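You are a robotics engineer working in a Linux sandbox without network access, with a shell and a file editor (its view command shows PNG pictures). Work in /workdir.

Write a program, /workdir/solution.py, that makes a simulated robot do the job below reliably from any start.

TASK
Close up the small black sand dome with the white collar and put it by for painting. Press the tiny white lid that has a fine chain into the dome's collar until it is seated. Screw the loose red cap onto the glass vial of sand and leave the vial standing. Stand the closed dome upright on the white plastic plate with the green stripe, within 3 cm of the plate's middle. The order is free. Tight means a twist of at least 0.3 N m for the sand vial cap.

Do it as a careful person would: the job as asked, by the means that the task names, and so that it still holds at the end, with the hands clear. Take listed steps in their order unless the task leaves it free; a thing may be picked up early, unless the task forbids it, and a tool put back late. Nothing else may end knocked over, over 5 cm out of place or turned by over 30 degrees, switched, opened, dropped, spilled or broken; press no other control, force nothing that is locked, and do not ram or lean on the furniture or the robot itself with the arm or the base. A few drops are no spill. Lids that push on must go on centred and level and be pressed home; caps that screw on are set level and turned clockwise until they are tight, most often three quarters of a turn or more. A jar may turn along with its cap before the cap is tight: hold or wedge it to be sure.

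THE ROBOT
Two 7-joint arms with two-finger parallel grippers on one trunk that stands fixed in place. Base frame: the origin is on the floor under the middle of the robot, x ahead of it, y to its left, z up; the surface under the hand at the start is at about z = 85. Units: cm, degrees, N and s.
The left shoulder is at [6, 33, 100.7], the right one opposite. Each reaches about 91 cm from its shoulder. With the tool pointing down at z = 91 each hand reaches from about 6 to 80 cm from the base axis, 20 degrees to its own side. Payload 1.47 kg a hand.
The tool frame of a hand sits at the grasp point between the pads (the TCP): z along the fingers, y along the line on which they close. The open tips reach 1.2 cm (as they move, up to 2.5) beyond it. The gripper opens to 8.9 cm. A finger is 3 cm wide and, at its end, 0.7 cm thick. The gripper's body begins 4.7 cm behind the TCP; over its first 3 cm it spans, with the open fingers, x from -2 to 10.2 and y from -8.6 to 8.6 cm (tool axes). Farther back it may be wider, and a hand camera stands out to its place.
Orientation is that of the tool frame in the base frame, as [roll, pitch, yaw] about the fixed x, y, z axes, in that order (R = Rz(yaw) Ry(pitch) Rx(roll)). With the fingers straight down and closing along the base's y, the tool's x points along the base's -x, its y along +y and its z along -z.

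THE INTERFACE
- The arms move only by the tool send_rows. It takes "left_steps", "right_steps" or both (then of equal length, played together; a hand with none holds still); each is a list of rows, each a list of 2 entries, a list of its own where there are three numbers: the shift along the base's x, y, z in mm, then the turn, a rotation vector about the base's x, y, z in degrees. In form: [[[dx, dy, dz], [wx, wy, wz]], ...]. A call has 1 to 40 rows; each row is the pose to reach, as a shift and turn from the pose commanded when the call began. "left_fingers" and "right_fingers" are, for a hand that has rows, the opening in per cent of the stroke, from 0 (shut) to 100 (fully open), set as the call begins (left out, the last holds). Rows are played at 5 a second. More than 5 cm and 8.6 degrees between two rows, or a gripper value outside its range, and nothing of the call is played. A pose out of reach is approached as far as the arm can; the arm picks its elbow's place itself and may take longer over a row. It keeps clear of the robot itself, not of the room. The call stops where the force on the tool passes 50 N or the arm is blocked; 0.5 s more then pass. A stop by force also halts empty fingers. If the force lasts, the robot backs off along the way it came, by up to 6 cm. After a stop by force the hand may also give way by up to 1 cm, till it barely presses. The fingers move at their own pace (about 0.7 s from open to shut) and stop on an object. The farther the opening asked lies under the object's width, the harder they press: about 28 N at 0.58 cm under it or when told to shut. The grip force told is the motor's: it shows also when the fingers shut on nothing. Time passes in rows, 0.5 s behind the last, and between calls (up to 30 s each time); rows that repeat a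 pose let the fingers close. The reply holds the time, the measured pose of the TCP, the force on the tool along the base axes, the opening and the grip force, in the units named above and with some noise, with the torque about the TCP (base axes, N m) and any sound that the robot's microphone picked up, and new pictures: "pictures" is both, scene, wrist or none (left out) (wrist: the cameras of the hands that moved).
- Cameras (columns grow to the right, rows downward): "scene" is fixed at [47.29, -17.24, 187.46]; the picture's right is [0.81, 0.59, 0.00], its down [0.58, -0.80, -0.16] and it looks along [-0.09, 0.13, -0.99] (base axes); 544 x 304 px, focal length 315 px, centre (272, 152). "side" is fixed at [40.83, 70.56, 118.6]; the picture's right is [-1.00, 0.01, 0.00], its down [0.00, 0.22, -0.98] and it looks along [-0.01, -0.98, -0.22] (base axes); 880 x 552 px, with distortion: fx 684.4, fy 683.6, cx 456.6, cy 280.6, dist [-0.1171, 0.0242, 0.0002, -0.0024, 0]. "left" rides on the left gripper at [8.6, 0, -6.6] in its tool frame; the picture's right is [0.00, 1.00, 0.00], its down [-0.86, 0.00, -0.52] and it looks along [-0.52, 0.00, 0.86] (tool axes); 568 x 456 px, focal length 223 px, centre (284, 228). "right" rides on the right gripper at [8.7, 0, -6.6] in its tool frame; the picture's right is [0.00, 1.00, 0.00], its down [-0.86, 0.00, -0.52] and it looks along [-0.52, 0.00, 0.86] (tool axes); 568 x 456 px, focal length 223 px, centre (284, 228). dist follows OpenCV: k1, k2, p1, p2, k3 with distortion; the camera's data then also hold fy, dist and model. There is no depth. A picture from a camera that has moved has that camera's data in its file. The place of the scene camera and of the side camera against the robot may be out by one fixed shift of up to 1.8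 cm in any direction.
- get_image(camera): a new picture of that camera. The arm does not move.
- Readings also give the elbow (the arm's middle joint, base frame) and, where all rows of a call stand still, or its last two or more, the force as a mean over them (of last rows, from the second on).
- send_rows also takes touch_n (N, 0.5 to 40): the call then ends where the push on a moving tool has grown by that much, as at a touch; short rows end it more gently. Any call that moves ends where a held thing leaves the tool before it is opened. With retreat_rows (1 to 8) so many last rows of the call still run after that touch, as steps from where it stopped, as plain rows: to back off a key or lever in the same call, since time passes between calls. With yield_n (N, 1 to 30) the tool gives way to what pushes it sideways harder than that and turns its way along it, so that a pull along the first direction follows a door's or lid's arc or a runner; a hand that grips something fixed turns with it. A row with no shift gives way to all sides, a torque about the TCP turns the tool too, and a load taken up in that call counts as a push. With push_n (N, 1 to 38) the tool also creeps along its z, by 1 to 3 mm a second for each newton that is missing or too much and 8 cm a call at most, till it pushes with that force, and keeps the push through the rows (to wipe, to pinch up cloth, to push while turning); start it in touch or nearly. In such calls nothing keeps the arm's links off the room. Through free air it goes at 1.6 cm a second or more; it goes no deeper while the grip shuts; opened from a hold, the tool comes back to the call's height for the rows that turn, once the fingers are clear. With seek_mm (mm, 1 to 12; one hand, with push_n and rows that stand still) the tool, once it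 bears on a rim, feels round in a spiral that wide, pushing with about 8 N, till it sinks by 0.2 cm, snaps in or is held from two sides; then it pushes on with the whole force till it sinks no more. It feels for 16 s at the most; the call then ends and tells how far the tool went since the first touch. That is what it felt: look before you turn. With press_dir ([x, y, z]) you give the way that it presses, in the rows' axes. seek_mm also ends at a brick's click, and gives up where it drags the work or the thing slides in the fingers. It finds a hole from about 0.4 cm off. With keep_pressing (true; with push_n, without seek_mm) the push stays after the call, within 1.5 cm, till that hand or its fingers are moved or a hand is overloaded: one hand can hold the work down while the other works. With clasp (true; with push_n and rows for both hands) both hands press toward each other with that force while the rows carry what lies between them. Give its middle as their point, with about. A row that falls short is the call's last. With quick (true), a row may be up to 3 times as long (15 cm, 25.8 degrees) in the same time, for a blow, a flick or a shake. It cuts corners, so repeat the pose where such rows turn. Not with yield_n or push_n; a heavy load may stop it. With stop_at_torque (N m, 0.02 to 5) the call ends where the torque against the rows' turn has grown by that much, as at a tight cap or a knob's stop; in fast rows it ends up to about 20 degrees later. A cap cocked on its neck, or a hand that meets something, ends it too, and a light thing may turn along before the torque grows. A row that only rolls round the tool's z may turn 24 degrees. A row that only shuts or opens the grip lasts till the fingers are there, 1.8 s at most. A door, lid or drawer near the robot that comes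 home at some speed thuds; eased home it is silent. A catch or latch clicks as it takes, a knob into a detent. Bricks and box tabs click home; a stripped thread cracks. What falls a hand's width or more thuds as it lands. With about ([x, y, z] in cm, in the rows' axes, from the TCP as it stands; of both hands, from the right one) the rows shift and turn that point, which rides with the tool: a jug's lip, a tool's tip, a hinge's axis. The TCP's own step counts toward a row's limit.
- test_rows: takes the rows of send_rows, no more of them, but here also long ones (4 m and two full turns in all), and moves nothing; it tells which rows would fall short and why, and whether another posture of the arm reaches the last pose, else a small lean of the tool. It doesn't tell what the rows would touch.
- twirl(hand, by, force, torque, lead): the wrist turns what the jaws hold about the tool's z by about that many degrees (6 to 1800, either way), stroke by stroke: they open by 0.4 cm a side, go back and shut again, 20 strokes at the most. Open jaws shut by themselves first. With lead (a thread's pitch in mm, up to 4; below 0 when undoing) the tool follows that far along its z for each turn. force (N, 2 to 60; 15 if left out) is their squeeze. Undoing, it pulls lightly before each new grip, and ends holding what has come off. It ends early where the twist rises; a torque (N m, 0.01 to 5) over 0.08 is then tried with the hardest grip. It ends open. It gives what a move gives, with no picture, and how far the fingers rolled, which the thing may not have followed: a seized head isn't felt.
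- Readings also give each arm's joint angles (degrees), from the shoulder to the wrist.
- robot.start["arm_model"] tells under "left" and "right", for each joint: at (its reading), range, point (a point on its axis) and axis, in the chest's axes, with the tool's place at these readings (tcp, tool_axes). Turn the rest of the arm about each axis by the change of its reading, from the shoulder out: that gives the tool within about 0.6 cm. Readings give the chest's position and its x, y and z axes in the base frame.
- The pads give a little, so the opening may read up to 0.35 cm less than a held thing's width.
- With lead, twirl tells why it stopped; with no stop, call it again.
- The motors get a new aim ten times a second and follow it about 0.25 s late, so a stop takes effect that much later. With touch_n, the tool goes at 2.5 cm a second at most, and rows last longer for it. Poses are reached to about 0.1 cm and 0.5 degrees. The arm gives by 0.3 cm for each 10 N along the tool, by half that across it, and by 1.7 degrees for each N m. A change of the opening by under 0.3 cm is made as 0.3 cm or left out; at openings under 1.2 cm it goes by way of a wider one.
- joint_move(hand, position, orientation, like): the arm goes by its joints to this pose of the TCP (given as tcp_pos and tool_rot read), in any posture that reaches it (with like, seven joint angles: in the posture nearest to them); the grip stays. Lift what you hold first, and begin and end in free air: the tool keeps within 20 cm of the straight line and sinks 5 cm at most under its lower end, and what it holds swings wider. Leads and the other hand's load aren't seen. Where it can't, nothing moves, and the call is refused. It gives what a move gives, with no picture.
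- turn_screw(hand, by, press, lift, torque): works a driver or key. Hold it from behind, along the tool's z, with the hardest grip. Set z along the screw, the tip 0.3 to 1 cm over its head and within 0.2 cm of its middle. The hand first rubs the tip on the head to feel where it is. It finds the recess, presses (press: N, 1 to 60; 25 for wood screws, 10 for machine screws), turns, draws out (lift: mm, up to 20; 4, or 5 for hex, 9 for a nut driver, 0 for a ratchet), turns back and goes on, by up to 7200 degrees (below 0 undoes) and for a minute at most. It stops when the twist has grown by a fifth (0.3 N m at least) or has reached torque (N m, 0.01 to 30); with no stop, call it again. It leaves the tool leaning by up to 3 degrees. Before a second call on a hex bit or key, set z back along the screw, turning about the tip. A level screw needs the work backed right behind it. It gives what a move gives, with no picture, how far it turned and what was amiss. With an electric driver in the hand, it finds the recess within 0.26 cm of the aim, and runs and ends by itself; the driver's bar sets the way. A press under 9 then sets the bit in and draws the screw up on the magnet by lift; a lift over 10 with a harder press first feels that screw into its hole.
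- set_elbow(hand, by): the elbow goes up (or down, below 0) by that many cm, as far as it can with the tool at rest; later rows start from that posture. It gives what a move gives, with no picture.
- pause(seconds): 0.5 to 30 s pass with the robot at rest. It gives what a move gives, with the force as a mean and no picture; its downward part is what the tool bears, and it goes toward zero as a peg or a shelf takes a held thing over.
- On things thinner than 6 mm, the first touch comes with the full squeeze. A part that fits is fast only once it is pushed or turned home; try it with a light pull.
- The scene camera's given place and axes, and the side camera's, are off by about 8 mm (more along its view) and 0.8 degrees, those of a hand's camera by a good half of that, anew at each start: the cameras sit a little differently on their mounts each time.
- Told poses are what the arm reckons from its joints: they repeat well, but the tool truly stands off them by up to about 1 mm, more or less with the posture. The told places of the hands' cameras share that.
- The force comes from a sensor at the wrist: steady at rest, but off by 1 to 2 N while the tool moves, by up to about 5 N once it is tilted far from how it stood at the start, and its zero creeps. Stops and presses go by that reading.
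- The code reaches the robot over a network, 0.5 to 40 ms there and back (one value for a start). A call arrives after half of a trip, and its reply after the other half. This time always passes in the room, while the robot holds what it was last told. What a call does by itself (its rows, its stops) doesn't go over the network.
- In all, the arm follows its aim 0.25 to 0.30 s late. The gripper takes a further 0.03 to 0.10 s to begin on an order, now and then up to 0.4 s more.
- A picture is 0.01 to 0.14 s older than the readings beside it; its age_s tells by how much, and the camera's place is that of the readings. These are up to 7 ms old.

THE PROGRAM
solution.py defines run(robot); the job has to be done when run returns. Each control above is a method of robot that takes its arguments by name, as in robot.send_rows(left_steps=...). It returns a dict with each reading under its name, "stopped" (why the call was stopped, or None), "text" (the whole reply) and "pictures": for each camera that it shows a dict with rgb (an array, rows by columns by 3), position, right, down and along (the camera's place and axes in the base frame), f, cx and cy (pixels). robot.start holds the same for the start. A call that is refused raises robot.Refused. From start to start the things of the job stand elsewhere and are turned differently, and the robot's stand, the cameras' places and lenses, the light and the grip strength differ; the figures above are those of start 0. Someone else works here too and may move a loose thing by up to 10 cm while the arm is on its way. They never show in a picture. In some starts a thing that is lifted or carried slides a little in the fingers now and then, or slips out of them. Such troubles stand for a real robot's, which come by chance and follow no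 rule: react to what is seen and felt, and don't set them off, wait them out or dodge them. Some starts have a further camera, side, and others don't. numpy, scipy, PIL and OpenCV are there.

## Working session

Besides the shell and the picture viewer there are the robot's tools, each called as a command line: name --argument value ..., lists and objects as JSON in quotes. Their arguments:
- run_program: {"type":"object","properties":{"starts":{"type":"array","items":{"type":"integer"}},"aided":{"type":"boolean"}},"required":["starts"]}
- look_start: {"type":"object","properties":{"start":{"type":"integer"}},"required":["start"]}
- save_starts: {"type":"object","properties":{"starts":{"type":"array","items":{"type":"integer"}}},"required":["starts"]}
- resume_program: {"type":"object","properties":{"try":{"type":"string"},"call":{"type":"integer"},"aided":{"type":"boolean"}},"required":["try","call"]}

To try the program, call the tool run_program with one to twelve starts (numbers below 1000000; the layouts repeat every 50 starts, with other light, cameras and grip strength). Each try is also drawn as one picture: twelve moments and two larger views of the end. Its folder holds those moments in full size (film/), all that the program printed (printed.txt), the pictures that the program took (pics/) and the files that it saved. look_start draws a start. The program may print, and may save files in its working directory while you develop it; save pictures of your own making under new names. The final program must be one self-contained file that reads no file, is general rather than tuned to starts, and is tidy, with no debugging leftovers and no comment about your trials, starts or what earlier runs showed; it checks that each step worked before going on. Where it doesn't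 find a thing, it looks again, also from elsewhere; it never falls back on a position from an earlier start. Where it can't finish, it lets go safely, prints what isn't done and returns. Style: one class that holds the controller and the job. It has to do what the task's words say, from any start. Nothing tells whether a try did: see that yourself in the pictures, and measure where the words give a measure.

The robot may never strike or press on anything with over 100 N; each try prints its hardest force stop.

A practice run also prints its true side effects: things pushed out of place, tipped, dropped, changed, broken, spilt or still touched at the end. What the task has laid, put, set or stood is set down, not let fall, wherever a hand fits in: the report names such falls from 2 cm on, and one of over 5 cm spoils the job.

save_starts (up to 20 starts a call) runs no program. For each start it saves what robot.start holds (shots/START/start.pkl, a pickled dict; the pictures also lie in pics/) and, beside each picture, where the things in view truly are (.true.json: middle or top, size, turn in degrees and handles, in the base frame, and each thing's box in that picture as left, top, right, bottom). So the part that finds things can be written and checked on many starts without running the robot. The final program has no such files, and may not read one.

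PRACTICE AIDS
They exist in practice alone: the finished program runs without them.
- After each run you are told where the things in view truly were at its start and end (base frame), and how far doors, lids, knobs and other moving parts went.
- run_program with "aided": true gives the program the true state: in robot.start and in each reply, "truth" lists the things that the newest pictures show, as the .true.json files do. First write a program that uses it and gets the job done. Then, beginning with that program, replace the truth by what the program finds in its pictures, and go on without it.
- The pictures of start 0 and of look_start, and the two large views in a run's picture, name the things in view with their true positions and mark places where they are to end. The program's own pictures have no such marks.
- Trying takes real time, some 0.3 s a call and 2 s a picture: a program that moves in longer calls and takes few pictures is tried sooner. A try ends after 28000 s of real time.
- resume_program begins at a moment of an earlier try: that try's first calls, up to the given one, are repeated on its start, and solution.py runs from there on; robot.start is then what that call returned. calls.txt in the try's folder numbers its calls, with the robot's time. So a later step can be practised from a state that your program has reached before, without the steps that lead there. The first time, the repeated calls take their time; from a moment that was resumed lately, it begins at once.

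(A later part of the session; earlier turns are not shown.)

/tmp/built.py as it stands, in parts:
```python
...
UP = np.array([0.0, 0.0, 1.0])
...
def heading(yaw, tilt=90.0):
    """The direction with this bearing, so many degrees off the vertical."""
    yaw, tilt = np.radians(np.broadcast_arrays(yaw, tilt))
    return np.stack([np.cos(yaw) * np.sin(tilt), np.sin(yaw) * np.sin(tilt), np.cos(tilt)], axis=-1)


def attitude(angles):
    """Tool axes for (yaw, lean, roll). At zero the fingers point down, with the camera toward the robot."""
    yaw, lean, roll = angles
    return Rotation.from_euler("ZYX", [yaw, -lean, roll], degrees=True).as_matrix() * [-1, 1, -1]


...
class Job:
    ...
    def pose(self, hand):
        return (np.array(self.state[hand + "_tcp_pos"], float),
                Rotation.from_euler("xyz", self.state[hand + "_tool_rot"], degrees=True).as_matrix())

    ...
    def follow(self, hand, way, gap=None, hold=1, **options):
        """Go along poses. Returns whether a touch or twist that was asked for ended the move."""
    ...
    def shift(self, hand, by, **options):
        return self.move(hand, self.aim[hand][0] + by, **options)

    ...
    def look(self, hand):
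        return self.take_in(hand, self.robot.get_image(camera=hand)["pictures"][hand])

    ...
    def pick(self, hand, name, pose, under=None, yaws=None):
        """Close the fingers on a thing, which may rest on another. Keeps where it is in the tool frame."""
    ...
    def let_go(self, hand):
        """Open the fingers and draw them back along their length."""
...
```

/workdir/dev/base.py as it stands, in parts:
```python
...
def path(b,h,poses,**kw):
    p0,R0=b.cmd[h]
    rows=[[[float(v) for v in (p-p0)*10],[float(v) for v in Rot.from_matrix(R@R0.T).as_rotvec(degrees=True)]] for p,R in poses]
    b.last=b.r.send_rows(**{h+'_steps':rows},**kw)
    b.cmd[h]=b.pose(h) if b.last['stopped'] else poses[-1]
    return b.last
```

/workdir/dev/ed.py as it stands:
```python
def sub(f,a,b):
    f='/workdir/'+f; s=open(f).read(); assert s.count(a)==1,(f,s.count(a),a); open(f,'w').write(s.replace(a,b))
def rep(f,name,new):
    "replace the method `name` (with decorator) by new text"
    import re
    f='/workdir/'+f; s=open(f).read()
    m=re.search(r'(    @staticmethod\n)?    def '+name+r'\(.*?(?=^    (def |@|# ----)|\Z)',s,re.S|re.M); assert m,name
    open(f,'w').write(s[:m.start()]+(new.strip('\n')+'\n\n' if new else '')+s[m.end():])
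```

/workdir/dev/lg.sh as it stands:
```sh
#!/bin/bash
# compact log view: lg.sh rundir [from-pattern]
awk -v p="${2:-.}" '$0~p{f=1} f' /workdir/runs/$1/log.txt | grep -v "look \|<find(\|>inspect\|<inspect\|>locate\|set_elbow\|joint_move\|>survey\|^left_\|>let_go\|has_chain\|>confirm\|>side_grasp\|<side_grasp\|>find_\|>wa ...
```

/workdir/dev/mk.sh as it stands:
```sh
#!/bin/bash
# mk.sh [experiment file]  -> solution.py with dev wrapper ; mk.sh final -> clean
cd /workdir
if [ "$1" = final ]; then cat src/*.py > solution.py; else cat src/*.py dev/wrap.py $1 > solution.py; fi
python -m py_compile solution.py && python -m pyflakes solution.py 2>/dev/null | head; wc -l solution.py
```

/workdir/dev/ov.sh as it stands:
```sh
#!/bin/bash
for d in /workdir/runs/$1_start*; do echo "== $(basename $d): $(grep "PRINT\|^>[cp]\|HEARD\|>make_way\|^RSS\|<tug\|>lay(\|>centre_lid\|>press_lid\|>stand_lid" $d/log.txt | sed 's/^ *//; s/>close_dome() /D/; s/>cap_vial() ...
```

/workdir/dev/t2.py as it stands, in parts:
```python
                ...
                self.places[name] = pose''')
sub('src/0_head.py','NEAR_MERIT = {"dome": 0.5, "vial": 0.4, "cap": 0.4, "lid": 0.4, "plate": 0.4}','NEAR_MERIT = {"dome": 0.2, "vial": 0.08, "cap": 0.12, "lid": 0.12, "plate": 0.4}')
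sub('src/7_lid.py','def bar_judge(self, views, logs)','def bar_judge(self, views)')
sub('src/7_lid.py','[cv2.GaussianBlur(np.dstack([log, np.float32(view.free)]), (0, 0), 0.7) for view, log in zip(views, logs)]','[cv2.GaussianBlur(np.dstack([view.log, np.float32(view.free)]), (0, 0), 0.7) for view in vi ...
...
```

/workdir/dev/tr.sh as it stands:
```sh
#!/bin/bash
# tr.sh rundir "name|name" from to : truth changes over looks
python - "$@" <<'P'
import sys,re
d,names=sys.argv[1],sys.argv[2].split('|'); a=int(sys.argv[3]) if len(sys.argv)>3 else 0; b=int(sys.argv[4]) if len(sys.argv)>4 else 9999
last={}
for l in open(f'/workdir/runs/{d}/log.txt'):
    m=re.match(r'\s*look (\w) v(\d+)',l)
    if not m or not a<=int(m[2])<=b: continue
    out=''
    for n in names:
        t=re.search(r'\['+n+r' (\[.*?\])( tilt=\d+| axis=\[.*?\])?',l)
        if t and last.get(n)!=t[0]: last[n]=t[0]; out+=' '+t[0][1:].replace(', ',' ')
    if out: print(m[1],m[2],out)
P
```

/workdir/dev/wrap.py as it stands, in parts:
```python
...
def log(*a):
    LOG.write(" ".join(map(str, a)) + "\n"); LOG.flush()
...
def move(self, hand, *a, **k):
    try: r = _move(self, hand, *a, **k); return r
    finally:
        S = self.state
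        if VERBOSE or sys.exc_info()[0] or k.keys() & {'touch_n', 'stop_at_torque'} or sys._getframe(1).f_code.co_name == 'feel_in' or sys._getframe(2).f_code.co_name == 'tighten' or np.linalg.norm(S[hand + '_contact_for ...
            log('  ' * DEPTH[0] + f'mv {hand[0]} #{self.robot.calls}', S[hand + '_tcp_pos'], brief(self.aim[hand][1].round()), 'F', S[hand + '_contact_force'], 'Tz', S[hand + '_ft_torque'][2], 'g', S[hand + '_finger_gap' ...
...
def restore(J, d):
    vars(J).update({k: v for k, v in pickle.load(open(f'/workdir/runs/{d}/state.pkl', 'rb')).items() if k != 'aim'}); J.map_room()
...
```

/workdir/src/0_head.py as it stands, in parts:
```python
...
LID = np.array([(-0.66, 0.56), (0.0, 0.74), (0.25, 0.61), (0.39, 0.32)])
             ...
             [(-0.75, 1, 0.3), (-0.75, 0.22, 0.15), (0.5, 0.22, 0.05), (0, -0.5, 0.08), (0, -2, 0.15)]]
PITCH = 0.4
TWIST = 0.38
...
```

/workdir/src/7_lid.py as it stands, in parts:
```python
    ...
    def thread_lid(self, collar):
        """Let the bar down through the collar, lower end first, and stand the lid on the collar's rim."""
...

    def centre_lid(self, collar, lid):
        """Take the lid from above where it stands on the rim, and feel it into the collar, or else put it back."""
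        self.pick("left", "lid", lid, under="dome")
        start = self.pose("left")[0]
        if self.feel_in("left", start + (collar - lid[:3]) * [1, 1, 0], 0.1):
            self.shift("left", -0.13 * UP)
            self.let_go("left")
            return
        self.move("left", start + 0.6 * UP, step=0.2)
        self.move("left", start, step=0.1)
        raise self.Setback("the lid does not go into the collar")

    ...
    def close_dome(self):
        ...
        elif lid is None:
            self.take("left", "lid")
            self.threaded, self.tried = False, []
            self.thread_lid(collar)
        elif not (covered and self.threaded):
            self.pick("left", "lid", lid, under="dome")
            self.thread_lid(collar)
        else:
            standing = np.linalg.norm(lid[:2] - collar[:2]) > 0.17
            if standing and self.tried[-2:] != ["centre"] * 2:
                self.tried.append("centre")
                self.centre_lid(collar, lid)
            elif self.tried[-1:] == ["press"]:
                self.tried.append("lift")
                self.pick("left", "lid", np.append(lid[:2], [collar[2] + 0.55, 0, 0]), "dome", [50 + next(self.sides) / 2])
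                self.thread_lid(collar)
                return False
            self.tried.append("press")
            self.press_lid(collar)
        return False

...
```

```bash
cd /workdir; grep "^SEE\|^OFF" runs/051_start68/log.txt | tr '\n' ' ' | sed 's/OFF/\nOFF/g; s/  */ /g'
```

```text
SEE [-0.17 0.38 0. ] F [0.2, 0.0, 0.1] col [-0.06 -0.11] 0.15 [40.8, 7.1, 87.2] [40.5, 7.5, 89.8] 1 
OFF [0. 0.] SEE [ 0. -0.05 -0.02] F [-0.7, 0.7, 4.1] col [-0.01 0.03] 0.14 [40.8, 7.1, 87.2] [40.7, 7.0, 89.8] 1 
OFF [-0.05 0.09] SEE [-0.01 0.06 0. ] F [-1.1, 0.7, 4.2] col [-0.04 -0.04] 0.14 [40.8, 7.1, 87.2] [40.7, 7.2, 89.8] 0 
OFF [ 0.05 -0.09] SEE [ 0.08 -0.11 -0.01] F [-0.7, 0.4, 4.2] col [0.06 0.03] 0.13 [40.8, 7.1, 87.2] [40.8, 7.0, 89.8] 1 
OFF [-0.1 0. ] SEE [-0.08 -0. -0.01] F [-0.9, 1.0, 3.9] col [-0.03 0.01] 0.13 [40.8, 7.1, 87.2] [40.6, 7.1, 89.8] 0 
OFF [-0.05 -0.09] SEE [ 0.07 -0.12 0.21] F [-1.2, 0.4, 7.7] col [ 0.1 -0.04] 0.12 [40.9, 7.1, 87.2] [40.7, 7.0, 90.1] 4 
OFF [0.05 0.09] SEE [ 0.05 0.08 -0.03] F [-1.0, 0.9, 4.0] col [-0.04 -0.01] 0.13 [40.8, 7.1, 87.2] [40.7, 7.2, 89.8] 4 
OFF [0.1 0. ] SEE [ 0.09 0.01 -0.04] F [0.1, 0.1, 2.6] col [-0.01 0.02] 0.13 [40.8, 7.1, 87.2] [40.7, 7.1, 89.8] 4 
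OFF [-0.15 0.09] SEE [-0.11 0.04 0.22] F [-1.7, 0.6, 6.9] col [ 0.08 -0.01] 0.15 [40.8, 7.1, 87.2] [40.5, 7.1, 90.1] 4 
OFF [-0.15 -0.09] SEE [-0.11 -0.11 0.23] F [-0.7, 0.4, 7.1] col [0.13 0. ] 0.15 [40.9, 7.1, 87.2] [40.5, 7.0, 90.1] 4 
OFF [0. 0.17] SEE [ 0.03 0.17 -0.01] F [-0.8, 0.7, 4.2] col [ 0.06 -0.15] 0.14 [40.9, 7.1, 87.2] [40.7, 7.3, 89.8] 4 
OFF [-0. -0.17] SEE [ 0.05 -0.23 0.2 ] F [-1.5, 0.4, 7.4] col [ 0.18 -0.11] 0.13 [40.9, 7.0, 87.2] [40.7, 6.9, 90.1] 4 
OFF [0.15 0.09] SEE [ 0.14 0.1 -0.05] F [-1.0, 1.0, 4.1] col [ 0.04 -0.14] 0.12 [40.9, 7.1, 87.2] [40.8, 7.2, 89.8] 4 
OFF [ 0.15 -0.09] SEE [ 0.13 -0.11 -0.08] F [0.1, 0.1, 2.2] col [0.07 0. ] 0.14 [40.9, 7.1, 87.2] [40.8, 7.0, 89.8] 4 
OFF [-0.1 0.17] SEE [-0.09 0.14 -0.01] F [-0.9, 0.8, 4.3] col [ 0.01 -0.14] 0.13 [40.8, 7.1, 87.2] [40.6, 7.2, 89.8] 4 
OFF [ 0.1 -0.17] SEE [ 0.1 -0.18 -0.08] F [-0.7, 0.0, 2.5] col [ 0.05 -0.06] 0.13 [40.8, 7.0, 87.2] [40.7, 6.9, 89.8] 4 
OFF [-0.2 0. ] SEE [-0.16 -0.12 0.21] F [-1.5, 0.8, 7.0] col [ 0.11 -0.17] 0.14 [40.9, 7.0, 87.2] [40.5, 7.0, 90.1] 4 
OFF [-0.1 -0.17] SEE [-0.04 -0.22 0.21] F [-1.6, 0.3, 7.2] col [ 0.08 -0.11] 0.13 [40.8, 7.0, 87.2] [40.6, 6.8, 90.1] 4 
OFF [0.1 0.17] SEE [ 0.13 0.17 -0.04] F [-0.9, 0.7, 4.2] col [-0.06 -0.14] 0.13 [40.8, 7.0, 87.2] [40.8, 7.3, 89.8] 4 
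OFF [0.2 0. ] SEE [ 0.23 -0.07 -0.02] F [-0.9, 0.6, 4.1] col [-0.02 -0.14] 0.13 [40.8, 7.0, 87.2] [40.9, 7.0, 89.8] 4 
```

```bash
cd /workdir; cat > dev/e25.py <<'E'

def hook(J, collar, edge, angles, HOOK):
    ahead = heading(angles[0])
    for a,b in itertools.pairwise(np.array(HOOK,float)):
        way=[]
        for along,height,tilt in np.linspace(a[:3],b[:3],int(b[3])+1)[1:]:
            leaning = angles - [0, tilt, 0]
            way.append(np.append(collar + along * ahead + height * UP - attitude(leaning) @ edge, leaning))
        J.follow('left', np.array(way), hold=2)
        if J.full or b[0]==HOOK[-1][0] and b[1]==HOOK[-1][1]: see(J,b, way[-1])
def see(J,b,goal):
    J.look('left'); T=J.robot.now; D=T.get('sand dome',{}); L=T.get('chained dome lid',{})
    log('SEE',b,(J.pose('left')[0]-goal[:3]).round(2),'F',J.state['left_contact_force'],D.get('centre'),D.get('tilt'),L.get('centre'),L.get('tilt'))
def main(J):
    restore(J,'050_start68'); J.places={}
    start,axes=J.pose('left'); angles=J.aim['left'][1].copy(); ahead=heading(angles[0]); collar=np.array([40.69,7.06,89.36])
    edge=(np.array([40.52,7.44,89.36])+0.55*ahead-start)@axes
    HOOK=[(0.3,0.6,0,0),(0.3,0.5,20,6),(0.3,-0.11,20,8),(0.8,-0.11,20,10),(1.05,-0.14,0,14),(1.05,-0.22,0,3)]
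    for k,err in enumerate([(0,0),(0.15,0),(0,0.15),(-0.15,0),(0,-0.15),(0.1,0.1)]):
        J.full=k<2
        J.shift('left',0.7*UP,step=0.2)
        if k: collar=np.append(np.array(J.robot.now['sand dome']['centre'][:2])-[0.09,0.05]+err,89.36)
        log('SEE trial',err); hook(J,collar,edge,angles,HOOK)
E
dev/mk.sh dev/e25.py
```

```text
1412 solution.py
```

resume_program --try "050_start68" --call 104 --aided true

```text
start 68: the program ran to its end; ended at 385 s after 50 calls; force stops 0; side effects: sand dome/cap is still touched; picture: runs/052_start68/film.png
truly, at the start (base frame, cm): sand dome middle [40.3, 7.2, 87.2], turned -152.0 degrees; sand vial middle [56.3, -30.1, 88.3], turned -57.0 degrees; styrene plate middle [43.5, -34.0, 85.2], turned -87.0 degrees; brass wire offcut middle [61.0, -3.5, 85.2], turned -88.0 degrees; sand vial cap middle [56.0, -23.0, 85.5], turned -90.0 degrees; ruled memo pad middle [69.7, 13.5, 85.2], turned -128.0 degrees; needle file middle [61.7, 33.5, 85.1], turned -86.0 degrees; red marking pen middle [68.7, 22.6, 85.3], turned 136.0 degrees; pin vice middle [61.7, -15.3, 85.4], turned 84.0 degrees; steam dome middle [74.4, 10.6, 89.4], turned -124.0 degrees; lid chain toggle middle [71.9, 15.4, 85.6], turned to -9.2 degrees (shut 0.0, open 110.0); chained dome lid middle [73.6, 16.3, 86.0], turned 19.0 degrees; fine paint brush middle [64.9, -27.4, 85.3], turned 82.0 degrees; small parts bag middle [72.4, 21.4, 85.2]; glue cap middle [77.2, 18.7, 92.0], turned -78.0 degrees
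truly, at the end (base frame, cm): sand dome middle [38.1, 9.1, 87.2], turned -151.0 degrees; sand vial middle [56.3, -30.1, 88.3], turned -57.0 degrees; styrene plate middle [43.5, -34.0, 85.2], turned -87.0 degrees; chained dome lid middle [38.1, 9.1, 89.7], turned -115.0 degrees; brass wire offcut middle [61.0, -3.5, 85.2], turned -88.0 degrees; ruled memo pad middle [69.7, 13.5, 85.2], turned -128.0 degrees; needle file middle [61.7, 33.5, 85.1], turned -86.0 degrees; red marking pen middle [68.7, 22.6, 85.3], turned 136.0 degrees; pin vice middle [61.7, -15.3, 85.4], turned 84.0 degrees; steam dome middle [74.4, 10.6, 89.4], turned -124.0 degrees; small parts bag middle [72.4, 21.4, 85.2]; sand vial cap middle [56.0, -23.0, 85.5], turned -90.0 degrees; silicone lid mould middle [68.0, 35.0, 86.6], turned -90.0 degrees; glue cap middle [77.2, 18.7, 92.0], turned -78.0 degrees; glue bottle middle [77.2, 18.7, 89.1], turned -78.0 degrees; cement brush cap middle [80.6, 13.7, 88.3], turned -94.0 degrees
truly, parts that move: lid chain toggle turns from 0 (shut) to 110 (open) degrees: -9.2 at the start, -9.2 to -9.2 on the way, -9.2 at the end
```

```bash
cd /workdir; grep "^SEE\|STOP\|Error" runs/052_start68/log.txt | sed 's/  */ /g'
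```

```text
SEE trial (0, 0)
SEE [ 0.3 0.5 20. 6. ] [-0.01 0.03 0.04] F [0.2, 0.1, -0.1] [40.8, 7.1, 87.2] 0 [40.7, 7.1, 90.5] 20
SEE [ 0.3 -0.11 20. 8. ] [0.03 0.01 0. ] F [0.0, 0.1, 0.0] [40.8, 7.1, 87.2] 0 [40.7, 7.1, 89.8] 20
SEE [ 0.8 -0.11 20. 10. ] [ 0.05 -0.03 0.02] F [0.0, 0.1, 0.1] [40.5, 7.2, 87.2] 1 [40.3, 7.4, 89.8] 20
SEE [ 1.05 -0.14 0. 14. ] [ 0.03 -0.03 0.03] F [0.1, 0.3, 0.1] [40.3, 7.4, 87.2] 0 [40.3, 7.4, 89.7] 1
SEE [ 1.05 -0.22 0. 3. ] [-0. -0.01 -0.01] F [0.0, 0.1, 0.2] [40.3, 7.4, 87.2] 0 [40.3, 7.4, 89.6] 1
SEE trial (0.15, 0)
SEE [ 0.3 0.5 20. 6. ] [0.01 0.04 0.05] F [0.1, -0.1, -0.4] [40.3, 7.4, 87.2] 0 [40.4, 7.4, 90.5] 20
SEE [ 0.3 -0.11 20. 8. ] [-0.01 0.02 0. ] F [0.3, 0.0, 0.2] [40.3, 7.4, 87.2] 0 [40.4, 7.4, 89.8] 20
SEE [ 0.8 -0.11 20. 10. ] [ 0.05 0.02 -0.02] F [0.1, -0.1, 0.0] [40.2, 7.5, 87.2] 2 [40.0, 7.7, 89.8] 20
SEE [ 1.05 -0.14 0. 14. ] [ 0.02 -0.01 0.02] F [0.0, 0.2, 0.0] [40.0, 7.7, 87.2] 0 [40.0, 7.7, 89.7] 1
SEE [ 1.05 -0.22 0. 3. ] [ 0.02 -0.02 0.01] F [0.2, -0.1, 0.1] [40.0, 7.7, 87.2] 0 [40.0, 7.7, 89.6] 1
SEE trial (0, 0.15)
SEE [ 1.05 -0.22 0. 3. ] [-0. -0.03 -0.02] F [0.0, 0.1, 0.0] [39.5, 8.1, 87.2] 0 [39.5, 8.1, 89.6] 1
SEE trial (-0.15, 0)
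SEE [ 1.05 -0.22 0. 3. ] [ 0.13 -0.12 0.5 ] F [-0.3, -0.2, 7.7] [39.1, 8.5, 87.2] 0 [39.0, 8.2, 90.1] 2
SEE trial (0, -0.15)
SEE [ 1.05 -0.22 0. 3. ] [-0.03 -0.01 -0.01] F [-0.2, -0.1, -0.3] [38.5, 8.7, 87.2] 0 [38.4, 8.7, 89.6] 3
SEE trial (0.1, 0.1)
SEE [ 1.05 -0.22 0. 3. ] [-0. -0. 0.05] F [-0.2, -0.1, -0.2] [38.1, 9.1, 87.2] 0 [38.1, 9.1, 89.7] 3
```

```bash
cd /workdir/dev; cat > t.py <<'E'
from ed import *
rep('src/7_lid.py','centre_lid','''
    def guide(self, edge, angles, origin, path):
        """Lead the lid's edge, a point in the tool frame, along a path. Returns whether nothing held it up."""
        way = []
        for start, goal in itertools.pairwise(np.array(path, float)):
            for along, height, tilt in np.linspace(start[:3], goal[:3], int(goal[3]) + 1)[1:]:
                leaning = angles - [0, tilt, 0]
                way.append(np.append(origin + along * heading(angles[0]) + height * UP - attitude(leaning) @ edge, leaning))
        self.follow("left", np.array(way), hold=3)
        return self.pose("left")[0][2] - way[-1][2] < 0.07

    def centre_lid(self, collar, lid):
        """Take the lid where it stands on the rim, dip its edge into the collar, and level it while that draws the dome."""
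        self.pick("left", "lid", lid, under="dome")
        (place, axes), angles = self.pose("left"), self.aim["left"][1]
        edge = (np.append(lid[:2], collar[2]) + LID[0, 1] * heading(angles[0]) - place) @ axes
        self.shift("left", 0.6 * UP, step=0.2)
        for offset in [0, *0.15 * heading(angles[0] + np.array([90, 270, 180, 0]))]:
            if self.guide(edge, angles, collar + offset, DIPPING):
                if self.guide(edge, angles, collar + offset, DIPPING[-1:] + LEVELLING):
                    return self.let_go("left")
                break
            self.shift("left", 0.6 * UP, step=0.2)
        self.thread_lid(collar)
''')
sub('src/0_head.py','PITCH = 0.4','''# Ways of the lid's low edge into the collar: ahead of its middle, height, tilt in degrees, and rows to get there.
DIPPING = [(0.32, 0.5, 10, 0), (0.32, 0.5, 20, 6), (0.32, -0.13, 20, 8)]
LEVELLING = [(0.8, -0.12, 20, 10), (1.05, -0.14, 0, 14), (1.05, -0.25, 0, 3)]
PITCH = 0.4''')
sub('src/7_lid.py','''        else:
            standing = np.linalg.norm(lid[:2] - collar[:2]) > 0.17
            if standing and self.tried[-2:] != ["centre"] * 2:
                self.tried.append("centre")
                self.centre_lid(collar, lid)
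            elif self.tried[-1:] == ["press"]:
                self.tried.append("lift")
                self.pick("left", "lid", np.append(lid[:2], [collar[2] + 0.55, 0, 0]), "dome", [50 + next(self.sides) / 2])
                self.thread_lid(collar)
                return False
            self.tried.append("press")
''','''        elif np.linalg.norm(lid[:2] - collar[:2]) > 0.17 and self.tried[-3:] != ["centre"] * 3:
            self.tried.append("centre")
            self.centre_lid(collar, lid)
        elif self.tried[-1:] == ["press"]:
            self.tried.append("lift")
            self.pick("left", "lid", np.append(lid[:2], [collar[2] + 0.55, 0, 0]), "dome", [50 + next(self.sides) / 2])
            self.thread_lid(collar)
        else:
            self.tried.append("press")
''')
E
python t.py; cd ..; grep -n "way#265" -r runs/050_start69/log.txt; dev/lg.sh 050_start69 ">close_dome.. #249" 150 | head -14; grep -B1 "dome_hindrance = " runs/050_start69/log.txt | grep "dome_hindrance" | awk '{print $3}' | head -12 | tr '\n' ' '; dev/tr.sh 050_start69 "lid|dome" 220 330
```

```text
>close_dome() #249 t=686
 <locate = [42.5 18.69 89.32]
 <shows([42.5 18.69 89.32],white) = True
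 <lid_on_dome = [42.55 18.69 89.7 57.82 0. ]
 >dome_hindrance() #265 t=716
 <choose(left,2.50,(([42.5 18.69 92.05],[280 0 0],0))) = ([42.5 18.69 92.05],[280 0 0],22.92)
 <choose(right,0,<88>) = ([32.68 15.27 93.07],[-195 0 -55],0.00)
 <choose(right,0,<24>) = ([38.81 8.97 93.07],[-145 0 -55],0.00)
 <dome_hindrance = 22.92
 >make_way(dome_hindrance) #265 t=716
 >free_spots(right,[42.5 18.69 89.32],30) #265 t=716
 <free_spots = <30>
 >dome_hindrance() #265 t=716
 <choose(left,2.50,(([35. -3. 92.05],[280 0 0],0))) = ([35. -3. 92.05],[280 0 0],0.00)
0.00 0.00 0.00 0.00 22.92 0.58 0.00 0.42 0.00 0.08 0.08 0.25 l 229  lid [41.6 15.9 89.8] tilt=0 dome [41.5 15.4 87.2] tilt=0
l 251  lid [42.4 18.7 89.3] tilt=0 dome [42.4 18.7 87.2] tilt=0
l 288  lid [52.9 9.0 89.3] tilt=0 dome [53.0 9.0 87.2] tilt=0
l 302  lid [52.9 9.0 89.2] tilt=0
l 317  lid [53.0 9.0 89.2] tilt=0
```

```bash
cd /workdir/dev; cat > t.py <<'E'
from ed import *
sub('src/7_lid.py','''        elif self.tried[-1:] == ["press"]:
''','''        elif self.tried[-1:] == ["press"] and (lid[2] > collar[2] + 0.46 or self.tried[-2:] == ["press"] * 2):
''')
sub('dev/wrap.py',"sys._getframe(1).f_code.co_name == 'feel_in'","sys._getframe(1).f_code.co_name in ('feel_in', 'guide')")
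E
python t.py; cd ..; dev/mk.sh
```

```text
1402 solution.py
```

run_program --starts '[78,79,100,101,102,103,104,106]' --aided true

```text
start 78: the program ran to its end; ended at 755 s after 304 calls; force stops 0; side effects: none; picture: runs/053_start78/film.png
truly, at the start (base frame, cm): sand dome middle [45.0, 8.0, 87.2], turned 62.0 degrees; sand vial middle [39.6, -17.9, 88.3], turned 61.0 degrees; styrene plate middle [35.8, 8.7, 85.2], turned -108.0 degrees; sand vial cap middle [51.0, -13.0, 85.5], turned -90.0 degrees; pin vice middle [56.7, -5.3, 85.4], turned 84.0 degrees; fine paint brush middle [59.9, -17.3, 85.3], turned 82.0 degrees; ruled memo pad middle [64.7, 23.5, 85.2], turned -128.0 degrees; soft dusting brush middle [64.5, -19.0, 85.5], turned 96.0 degrees; steam dome middle [69.4, 20.6, 89.4], turned -124.0 degrees; engine black jar lid middle [70.0, -8.0, 88.8], turned -90.0 degrees; red marking pen middle [63.7, 32.6, 85.3], turned 136.0 degrees; engine black paint jar middle [70.0, -8.0, 87.0], turned -90.0 degrees; chained dome lid middle [68.6, 26.3, 86.0], turned 19.0 degrees; sanding block middle [61.0, -35.0, 86.5], turned -82.0 degrees; glue cap middle [72.2, 28.7, 92.0], turned -78.0 degrees; needle file middle [56.7, 43.5, 85.1], turned -86.0 degrees
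truly, at the end (base frame, cm): sand dome middle [36.0, 8.7, 87.5], turned 62.0 degrees; sand vial middle [39.8, -17.8, 88.3], turned 62.0 degrees; styrene plate middle [35.8, 8.7, 85.2], turned -108.0 degrees; sand vial cap middle [39.8, -17.8, 91.4], turned -94.0 degrees; needle file middle [56.7, 43.5, 85.1], turned -86.0 degrees; sanding block middle [61.0, -35.0, 86.5], turned -82.0 degrees; lid blank middle [58.0, 54.0, 85.5], turned -90.0 degrees; silicone lid mould middle [63.0, 45.0, 86.6], turned -90.0 degrees; red marking pen middle [63.7, 32.6, 85.3], turned 136.0 degrees; lid blank middle [59.5, 58.5, 85.5], turned -90.0 degrees; bench rag middle [64.3, -52.3, 85.1], its own corners [[56.7, -44.6, 85.1], [57.8, -60.4, 85.2], [71.5, -59.7, 85.1], [70.4, -44.0, 85.1]], 100% lying open; raw lid casting middle [58.0, 63.5, 85.7], turned -90.0 degrees; fine paint brush middle [59.9, -17.3, 85.3], turned 82.0 degrees
truly, parts that move: smokebox door turns from 0 (shut) to 100 (open) degrees: 0 at the start, 0 to 0 on the way, 0 at the end; near coupling rod turns from 0 (shut) to 360 (open) degrees: 0 at the start, 0 to 0 on the way, 0 at the end; first driving wheels turns from 0 (shut) to 360 (open) degrees: -0 at the start, -0 to -0 on the way, -0 at the end; parts box lid turns from 0 (shut) to 105 (open) degrees: -0 at the start, -0 to -0 on the way, -0 at the end; lid chain toggle turns from 0 (shut) to 110 (open) degrees: -9.2 at the start, -11.5 to 110 on the way, 110 at the end; first lid chain link turns from 0 (shut) to 110 (open) degrees: -50.8 at the start, -51.6 to -47 on the way, -51 at the end; bench lamp switch turns from -24 (shut) to 24 (open) degrees: 24 at the start, 24 to 24 on the way, 24 at the end
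All done.

start 79: the program ran to its end; ended at 885 s after 353 calls; force stops 0; side effects: none; picture: runs/053_start79/film.png
truly, at the start (base frame, cm): sand dome middle [56.2, 11.1, 87.2], turned 106.0 degrees; sand vial middle [48.4, -20.7, 88.3], turned -62.0 degrees; styrene plate middle [42.5, 11.6, 85.2], turned -81.0 degrees; sand vial cap middle [56.0, -13.0, 85.5], turned -90.0 degrees; brass wire offcut middle [61.0, 6.5, 85.2], turned -88.0 degrees; pin vice middle [61.7, -5.3, 85.4], turned 84.0 degrees; fine paint brush middle [64.9, -17.4, 85.3], turned 82.0 degrees; ruled memo pad middle [69.7, 23.5, 85.2], turned -128.0 degrees; soft dusting brush middle [69.5, -19.0, 85.5], turned 96.0 degrees; steam dome middle [74.4, 20.6, 89.4], turned -124.0 degrees
truly, at the end (base frame, cm): sand dome middle [42.7, 11.6, 87.5], turned 127.0 degrees; sand vial middle [48.3, -20.7, 88.3], turned -62.0 degrees; styrene plate middle [42.5, 11.6, 85.2], turned -81.0 degrees; sand vial cap middle [48.3, -20.7, 91.4], turned -80.0 degrees; chained dome lid middle [42.7, 11.6, 89.5], turned -109.0 degrees; needle file middle [61.7, 43.5, 85.1], turned -86.0 degrees; sanding block middle [66.0, -35.0, 86.5], turned -82.0 degrees; lid blank middle [63.0, 54.0, 85.5], turned -90.0 degrees
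truly, parts that move: lid chain toggle turns from 0 (shut) to 110 (open) degrees: -9.2 at the start, -45.4 to 10.3 on the way, 7.8 at the end; near coupling rod turns from 0 (shut) to 360 (open) degrees: 0 at the start, 0 to 0 on the way, 0 at the end; parts box lid turns from 0 (shut) to 105 (open) degrees: -0 at the start, -0 to -0 on the way, -0 at the end; bench lamp switch turns from -24 (shut) to 24 (open) degrees: 24 at the start, 24 to 24 on the way, 24 at the end
All done.

start 100: the program ran to its end; ended at 987 s after 423 calls; force stops 0; side effects: none; picture: runs/053_start100/film.png
truly, at the start (base frame, cm): sand dome middle [36.9, 5.0, 87.2], turned -89.0 degrees; sand vial middle [33.6, -18.5, 88.3], turned 174.0 degrees; styrene plate middle [45.9, -35.5, 85.2], turned 99.0 degrees; pin vice middle [56.7, -15.3, 85.4], turned 84.0 degrees; sand vial cap middle [51.0, -23.0, 85.5], turned -90.0 degrees; ruled memo pad middle [64.7, 13.5, 85.2], turned -128.0 degrees; steam dome middle [69.4, 10.6, 89.4], turned -124.0 degrees; red marking pen middle [63.7, 22.6, 85.3], turned 136.0 degrees; chained dome lid middle [68.6, 16.3, 86.0], turned 19.0 degrees; glue cap middle [72.2, 18.7, 92.0], turned -78.0 degrees; small parts bag middle [67.4, 21.4, 85.2]; needle file middle [56.7, 33.5, 85.1], turned -86.0 degrees; fine paint brush middle [59.9, -27.3, 85.3], turned 82.0 degrees; glue bottle middle [72.2, 18.7, 89.1], turned -78.0 degrees; engine black jar lid middle [70.0, -18.0, 88.8], turned -90.0 degrees; cement brush cap middle [75.6, 13.7, 88.3], turned -94.0 degrees
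truly, at the end (base frame, cm): sand dome middle [45.9, -35.3, 87.5], turned -87.0 degrees; sand vial middle [33.5, -18.4, 88.3], turned 174.0 degrees; styrene plate middle [45.9, -35.5, 85.2], turned 99.0 degrees; chained dome lid middle [45.9, -35.4, 89.5], turned -11.0 degrees; sand vial cap middle [33.5, -18.4, 91.4], turned -101.0 degrees; needle file middle [56.7, 33.5, 85.1], turned -86.0 degrees; lid blank middle [58.0, 44.0, 85.5], turned -90.0 degrees; sanding block middle [61.0, -45.0, 86.5], turned -82.0 degrees; lid blank middle [59.5, 48.5, 85.5], turned -90.0 degrees; raw lid casting middle [58.0, 53.5, 85.7], turned -90.0 degrees; fine paint brush middle [59.9, -27.3, 85.3], turned 82.0 degrees; silicone lid mould middle [63.0, 35.0, 86.6], turned -90.0 degrees; raw lid casting middle [59.5, 57.5, 85.7], turned -90.0 degrees; part-a bottle cap middle [71.5, 45.0, 95.8], turned -80.0 degrees; soft dusting brush middle [64.5, -29.0, 85.5], turned 96.0 degrees; pin vice middle [56.7, -15.3, 85.4], turned 84.0 degrees
truly, parts that move: parts box lid turns from 0 (shut) to 105 (open) degrees: -0 at the start, -0 to -0 on the way, -0 at the end; smokebox door turns from 0 (shut) to 100 (open) degrees: 0 at the start, 0 to 0 on the way, 0 at the end; locomotive bell turns from 0 (shut) to 50 (open) degrees: 0 at the start, 0 to 0 on the way, 0 at the end; lid chain toggle turns from 0 (shut) to 110 (open) degrees: -9.2 at the start, -32.3 to 16.5 on the way, -0.1 at the end
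All done.

start 101: the program ran to its end; ended at 841 s after 329 calls; force stops 0; side effects: none; picture: runs/053_start101/film.png
truly, at the start (base frame, cm): sand dome middle [55.9, 11.8, 87.2], turned -68.0 degrees; sand vial middle [49.5, -14.3, 88.3], turned 123.0 degrees; styrene plate middle [42.0, 5.5, 85.2], turned 64.0 degrees; sand vial cap middle [56.0, -13.0, 85.5], turned -90.0 degrees; raw lid casting middle [63.0, 63.5, 85.7], turned -90.0 degrees; lid blank middle [63.0, 54.0, 85.5], turned -90.0 degrees; lid blank middle [64.5, 58.5, 85.5], turned -90.0 degrees; raw lid casting middle [64.5, 67.5, 85.7], turned -90.0 degrees; mixing cup middle [66.0, 72.5, 87.4], turned -90.0 degrees; pin vice middle [61.7, -5.3, 85.4], turned 84.0 degrees; needle file middle [61.7, 43.5, 85.1], turned -86.0 degrees; fine paint brush middle [64.9, -17.4, 85.3], turned 82.0 degrees; kitchen scale tare button middle [64.5, 82.5, 86.9], slid to -0.0 (shut 0.0, open 0.2); stirring stick middle [70.0, 63.5, 85.1], turned -82.0 degrees; silicone lid mould middle [68.0, 45.0, 86.6], turned -90.0 degrees; part-a bottle cap middle [76.5, 55.0, 95.8], turned -80.0 degrees
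truly, at the end (base frame, cm): sand dome middle [42.0, 5.4, 87.5], turned -63.0 degrees; sand vial middle [49.3, -14.4, 88.3], turned 122.0 degrees; styrene plate middle [42.0, 5.5, 85.2], turned 64.0 degrees; sand vial cap middle [49.3, -14.4, 91.4], turned -91.0 degrees; needle file middle [61.7, 43.5, 85.1], turned -86.0 degrees; chained dome lid middle [42.1, 5.3, 89.5], turned -73.0 degrees; sanding block middle [66.0, -35.0, 86.5], turned -82.0 degrees; lid blank middle [63.0, 54.0, 85.5], turned -90.0 degrees
truly, parts that move: kitchen scale tare button slides from 0 (shut) to 2 (open) mm: -0 at the start, -0 to -0 on the way, -0 at the end; lid chain toggle turns from 0 (shut) to 110 (open) degrees: -9.2 at the start, -9.5 to 28.7 on the way, 4.2 at the end; locomotive bell turns from 0 (shut) to 50 (open) degrees: 0 at the start, 0 to 0 on the way, 0 at the end; smokebox door turns from 0 (shut) to 100 (open) degrees: 0 at the start, 0 to 0 on the way, 0 at the end; parts box lid turns from 0 (shut) to 105 (open) degrees: -0 at the start, -0 to -0 on the way, -0 at the end; first lid chain link turns from 0 (shut) to 110 (open) degrees: -33.3 at the start, -33.6 to -33.2 on the way, -33.3 at the end; second lid chain link turns from 0 (shut) to 110 (open) degrees: -0 at the start, -0.1 to 0.2 on the way, -0 at the end; third lid chain link turns from 0 (shut) to 110 (open) degrees: -0 at the start, -0 to 0.2 on the way, 0 at the end
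All done.

start 102: the program ran to its end; ended at 805 s after 328 calls; force stops 0; side effects: none; picture: runs/053_start102/film.png
truly, at the start (base frame, cm): sand dome middle [37.4, 6.8, 87.2], turned 75.0 degrees; sand vial middle [48.3, -4.7, 88.3], turned -24.0 degrees; styrene plate middle [46.0, -32.0, 85.2], turned -2.0 degrees; sand vial cap middle [51.0, -23.0, 85.5], turned -90.0 degrees; pin vice middle [56.7, -15.3, 85.4], turned 84.0 degrees; needle file middle [56.7, 33.5, 85.1], turned -86.0 degrees; fine paint brush middle [59.9, -27.3, 85.3], turned 82.0 degrees; ruled memo pad middle [64.7, 13.5, 85.2], turned -128.0 degrees; red marking pen middle [63.7, 22.6, 85.3], turned 136.0 degrees; steam dome middle [69.4, 10.6, 89.4], turned -124.0 degrees; chained dome lid middle [68.6, 16.3, 86.0], turned 19.0 degrees; glue cap middle [72.2, 18.7, 92.0], turned -78.0 degrees; small parts bag middle [67.4, 21.4, 85.2]; soft dusting brush middle [64.5, -29.0, 85.5], turned 96.0 degrees; silicone lid mould middle [63.0, 35.0, 86.6], turned -90.0 degrees; engine black jar lid middle [70.0, -18.0, 88.8], turned -90.0 degrees
truly, at the end (base frame, cm): sand dome middle [46.1, -32.0, 87.5], turned 80.0 degrees; sand vial middle [48.3, -4.8, 88.3], turned -24.0 degrees; styrene plate middle [46.0, -32.0, 85.2], turned -2.0 degrees; chained dome lid middle [46.1, -31.9, 89.5], turned -108.0 degrees; needle file middle [56.7, 33.5, 85.1], turned -86.0 degrees; lid blank middle [58.0, 44.0, 85.5], turned -90.0 degrees; sanding block middle [61.0, -45.0, 86.5], turned -82.0 degrees; fine paint brush middle [59.9, -27.3, 85.3], turned 82.0 degrees; silicone lid mould middle [63.0, 35.0, 86.6], turned -90.0 degrees; part-a bottle cap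 middle [71.5, 45.0, 95.8], turned -80.0 degrees; soft dusting brush middle [64.5, -29.0, 85.5], turned 96.0 degrees; pin vice middle [56.7, -15.3, 85.4], turned 84.0 degrees; sand vial cap middle [48.3, -4.8, 91.4], turned -168.0 degrees; mixing cup middle [61.0, 62.5, 87.4], turned -90.0 degrees
truly, parts that move: parts box lid turns from 0 (shut) to 105 (open) degrees: -0 at the start, -0 to -0 on the way, -0 at the end; smokebox door turns from 0 (shut) to 100 (open) degrees: 0 at the start, 0 to 0 on the way, 0 at the end; locomotive bell turns from 0 (shut) to 50 (open) degrees: 0 at the start, 0 to 0 on the way, 0 at the end; lid chain toggle turns from 0 (shut) to 110 (open) degrees: -9.2 at the start, -41.1 to 15.2 on the way, -39.8 at the end; first lid chain link turns from 0 (shut) to 110 (open) degrees: -42.6 at the start, -46.5 to -42.6 on the way, -43 at the end; second lid chain link turns from 0 (shut) to 110 (open) degrees: 0 at the start, 0 to 0 on the way, 0 at the end; third lid chain link turns from 0 (shut) to 110 (open) degrees: 0 at the start, -0.1 to 0 on the way, -0.1 at the end
All done.

start 103: the program ran to its end; ended at 680 s after 286 calls; force stops 0; side effects: none; picture: runs/053_start103/film.png
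truly, at the start (base frame, cm): sand dome middle [52.6, 8.5, 87.2], turned 170.0 degrees; sand vial middle [38.4, 4.2, 88.3], turned 139.0 degrees; styrene plate middle [40.7, -6.3, 85.2], turned 110.0 degrees; sand vial cap middle [56.0, -13.0, 85.5], turned -90.0 degrees; pin vice middle [61.7, -5.3, 85.4], turned 84.0 degrees; brass wire offcut middle [61.0, 6.5, 85.2], turned -88.0 degrees; fine paint brush middle [64.9, -17.4, 85.3], turned 82.0 degrees
truly, at the end (base frame, cm): sand dome middle [40.8, -6.4, 87.5], turned 163.0 degrees; sand vial middle [38.6, 4.3, 88.3], turned 133.0 degrees; styrene plate middle [40.7, -6.3, 85.2], turned 110.0 degrees; needle file middle [61.7, 43.5, 85.1], turned -86.0 degrees; chained dome lid middle [40.8, -6.4, 89.5], turned -119.0 degrees; sand vial cap middle [38.6, 4.3, 91.4], turned -95.0 degrees; sanding block middle [66.0, -35.0, 86.5], turned -82.0 degrees; lid blank middle [63.0, 54.0, 85.5], turned -90.0 degrees
truly, parts that move: near coupling rod turns from 0 (shut) to 360 (open) degrees: 0 at the start, 0 to 0 on the way, 0 at the end; parts box lid turns from 0 (shut) to 105 (open) degrees: -0 at the start, -0 to -0 on the way, -0 at the end; lid chain toggle turns from 0 (shut) to 110 (open) degrees: -9.2 at the start, -35.7 to 17.2 on the way, -0 at the end; first lid chain link turns from 0 (shut) to 110 (open) degrees: -42.1 at the start, -47.6 to -42 on the way, -42 at the end
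All done.

start 104: the program ran to its end; ended at 869 s after 351 calls; force stops 0; side effects: none; picture: runs/053_start104/film.png
truly, at the start (base frame, cm): sand dome middle [54.8, 8.5, 87.2], turned -120.0 degrees; sand vial middle [42.8, -21.9, 88.3], turned 72.0 degrees; styrene plate middle [44.4, -5.7, 85.2], turned 5.0 degrees; sand vial cap middle [56.0, -18.0, 85.5], turned -90.0 degrees; brass wire offcut middle [61.0, 1.5, 85.2], turned -88.0 degrees; pin vice middle [61.7, -10.3, 85.4], turned 84.0 degrees; fine paint brush middle [64.9, -22.4, 85.3], turned 82.0 degrees
truly, at the end (base frame, cm): sand dome middle [44.5, -5.7, 87.5], turned -109.0 degrees; sand vial middle [42.6, -21.8, 88.3], turned 73.0 degrees; styrene plate middle [44.4, -5.7, 85.2], turned 5.0 degrees; sand vial cap middle [42.6, -21.8, 91.4], turned -108.0 degrees; needle file middle [61.7, 38.5, 85.1], turned -86.0 degrees; lid blank middle [63.0, 49.0, 85.5], turned -90.0 degrees; sanding block middle [66.0, -40.0, 86.5], turned -82.0 degrees; lid blank middle [64.5, 53.5, 85.5], turned -90.0 degrees; silicone lid mould middle [68.0, 40.0, 86.6], turned -90.0 degrees
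truly, parts that move: locomotive bell turns from 0 (shut) to 50 (open) degrees: 0 at the start, 0 to 0 on the way, 0 at the end; smokebox door turns from 0 (shut) to 100 (open) degrees: 0 at the start, 0 to 0 on the way, 0 at the end; lid chain toggle turns from 0 (shut) to 110 (open) degrees: -9.2 at the start, -12.7 to 110 on the way, 84.8 at the end; parts box lid turns from 0 (shut) to 105 (open) degrees: -0 at the start, -0 to -0 on the way, -0 at the end
All done.

start 106: the program ran to its end; ended at 704 s after 285 calls; force stops 0; side effects: none; picture: runs/053_start106/film.png
truly, at the start (base frame, cm): sand dome middle [52.3, 4.6, 87.2], turned -109.0 degrees; sand vial middle [41.9, 1.8, 88.3], turned 29.0 degrees; styrene plate middle [35.5, 14.5, 85.2], turned -54.0 degrees; sand vial cap middle [51.0, -13.0, 85.5], turned -90.0 degrees; pin vice middle [56.7, -5.3, 85.4], turned 84.0 degrees; fine paint brush middle [59.9, -17.3, 85.3], turned 82.0 degrees; brass wire offcut middle [56.0, 6.5, 85.2], turned -88.0 degrees; soft dusting brush middle [64.5, -19.0, 85.5], turned 96.0 degrees; engine black jar lid middle [70.0, -8.0, 88.8], turned -90.0 degrees; engine black paint jar middle [70.0, -8.0, 87.0], turned -90.0 degrees; sanding block middle [61.0, -35.0, 86.5], turned -82.0 degrees; ruled memo pad middle [64.7, 23.5, 85.2], turned -128.0 degrees; steam dome middle [69.4, 20.6, 89.4], turned -124.0 degrees
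truly, at the end (base frame, cm): sand dome middle [35.7, 14.5, 87.5], turned -107.0 degrees; sand vial middle [41.9, 1.8, 88.3], turned 28.0 degrees; styrene plate middle [35.5, 14.5, 85.2], turned -54.0 degrees; chained dome lid middle [35.7, 14.5, 89.5], turned -95.0 degrees; lid chain toggle middle [35.6, 14.3, 86.5], turned to 0.0 degrees (shut 0.0, open 110.0); needle file middle [56.7, 43.5, 85.1], turned -86.0 degrees; sanding block middle [61.0, -35.0, 86.5], turned -82.0 degrees; lid blank middle [58.0, 54.0, 85.5], turned -90.0 degrees; silicone lid mould middle [63.0, 45.0, 86.6], turned -90.0 degrees; red marking pen middle [63.7, 32.6, 85.3], turned 136.0 degrees; lid blank middle [59.5, 58.5, 85.5], turned -90.0 degrees; bench rag middle [64.3, -52.3, 85.1], its own corners [[56.7, -44.6, 85.1], [57.8, -60.4, 85.2], [71.5, -59.7, 85.1], [70.4, -44.0, 85.1]], 100% lying open; raw lid casting middle [58.0, 63.5, 85.7], turned -90.0 degrees; fine paint brush middle [59.9, -17.3, 85.3], turned 82.0 degrees; sand vial cap middle [41.9, 1.8, 91.4], turned -99.0 degrees
truly, parts that move: lid chain toggle turns from 0 (shut) to 110 (open) degrees: -9.2 at the start, -14.5 to 23.6 on the way, 0 at the end; near coupling rod turns from 0 (shut) to 360 (open) degrees: 0 at the start, 0 to 0 on the way, 0 at the end; first driving wheels turns from 0 (shut) to 360 (open) degrees: -0 at the start, -0 to -0 on the way, -0 at the end; smokebox door turns from 0 (shut) to 100 (open) degrees: 0 at the start, 0 to 0 on the way, 0 at the end; parts box lid turns from 0 (shut) to 105 (open) degrees: -0 at the start, -0 to -0 on the way, -0 at the end; first lid chain link turns from 0 (shut) to 110 (open) degrees: -52.1 at the start, -52.1 to -50 on the way, -50 at the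 end
All done.
```

```bash
cd /workdir; dev/ov.sh 053 | cut -c1-700; for d in runs/053_start*; do grep "<guide" $d/log.txt | sed 's/.*= \(.\).*/\1/' | tr -d '\n'; echo -n " "; done
```

```text
== 053_start100: D#31 tugT stand D#92 centre !row 1 steps farther than a row can; nothing moved D#108 centre !row 1 steps farther than a row can; nothing moved D#123 press D#144 stand D#172 centre !row 1 steps farther than a row can; nothing moved D#189 press D#211 !(left hand): LEFT D#228 press HEARD snap D#250 V#258 V#345 P#353 lay#400 P#404 All done. RSS 298 CPU 138.59270068 
== 053_start101: !the left hand fell short D#34 tugT stand D#88 centre !row 1 steps farther than a row can; nothing moved D#104 centre !row 1 steps farther than a row can; nothing moved D#119 centre !row 1 steps farther than a row can; nothing moved D#134 press D#155 HEARD snap !(left hand): LEFT D#169 press D#184 V#192 V#263 P#269 lay#306 P#310 All done. RSS 299 CPU 132.950349723 
== 053_start102: D#31 tugT stand D#92 centre !row 1 steps farther than a row can; nothing moved D#108 press D#129 !(left hand): LEFT D#144 press HEARD snap D#160 V#168 !(right hand): LEFT V#191 V#265 P#271 lay#308 P#312 All done. RSS 297 CPU 124.62748586 
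== 053_start103: D#30 tugT stand D#89 centre !row 1 steps farther than a row can; nothing moved D#105 press HEARD snap D#120 V#128 V#216 P#222 lay#264 P#268 All done. RSS 299 CPU 111.469023168 
== 053_start104: D#29 !(left hand): LEFT D#64 tugT stand D#123 centre !row 1 steps farther than a row can; nothing moved D#139 centre !row 1 steps farther than a row can; nothing moved D#154 centre !row 1 steps farther than a row can; nothing moved D#169 press HEARD snap D#190 V#198 V#280 P#287 lay#327 P#331 All done. RSS 298 CPU 145.940491973 
== 053_start106: D#34 tugT stand D#96 centre !row 1 steps farther than a row can; nothing moved D#112 press HEARD snap D#130 V#138 way#152 lay#166 V#170 V#256 P#265 All done. RSS 297 CPU 125.880705638 
== 053_start78: D#29 tugT stand D#91 centre !the fingers missed the lid D#106 centre !the fingers missed the lid D#120 centre !the fingers missed the lid D#134 press D#155 V#163 V#237 P#245 lay#285 P#289 All done. RSS 300 CPU 118.610836398 
== 053_start79: !the left hand fell short !the left hand fell short !the left hand fell short D#34 tugF tugT stand D#116 centre !row 1 steps farther than a row can; nothing moved D#133 centre !row 1 steps farther than a row can; nothing moved D#148 centre !(left hand): LEFT D#162 press D#185 press HEARD snap D#208 V#216 V#287 P#293 lay#330 P#334 All done. RSS 300 CPU 126.977802334 
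        
```

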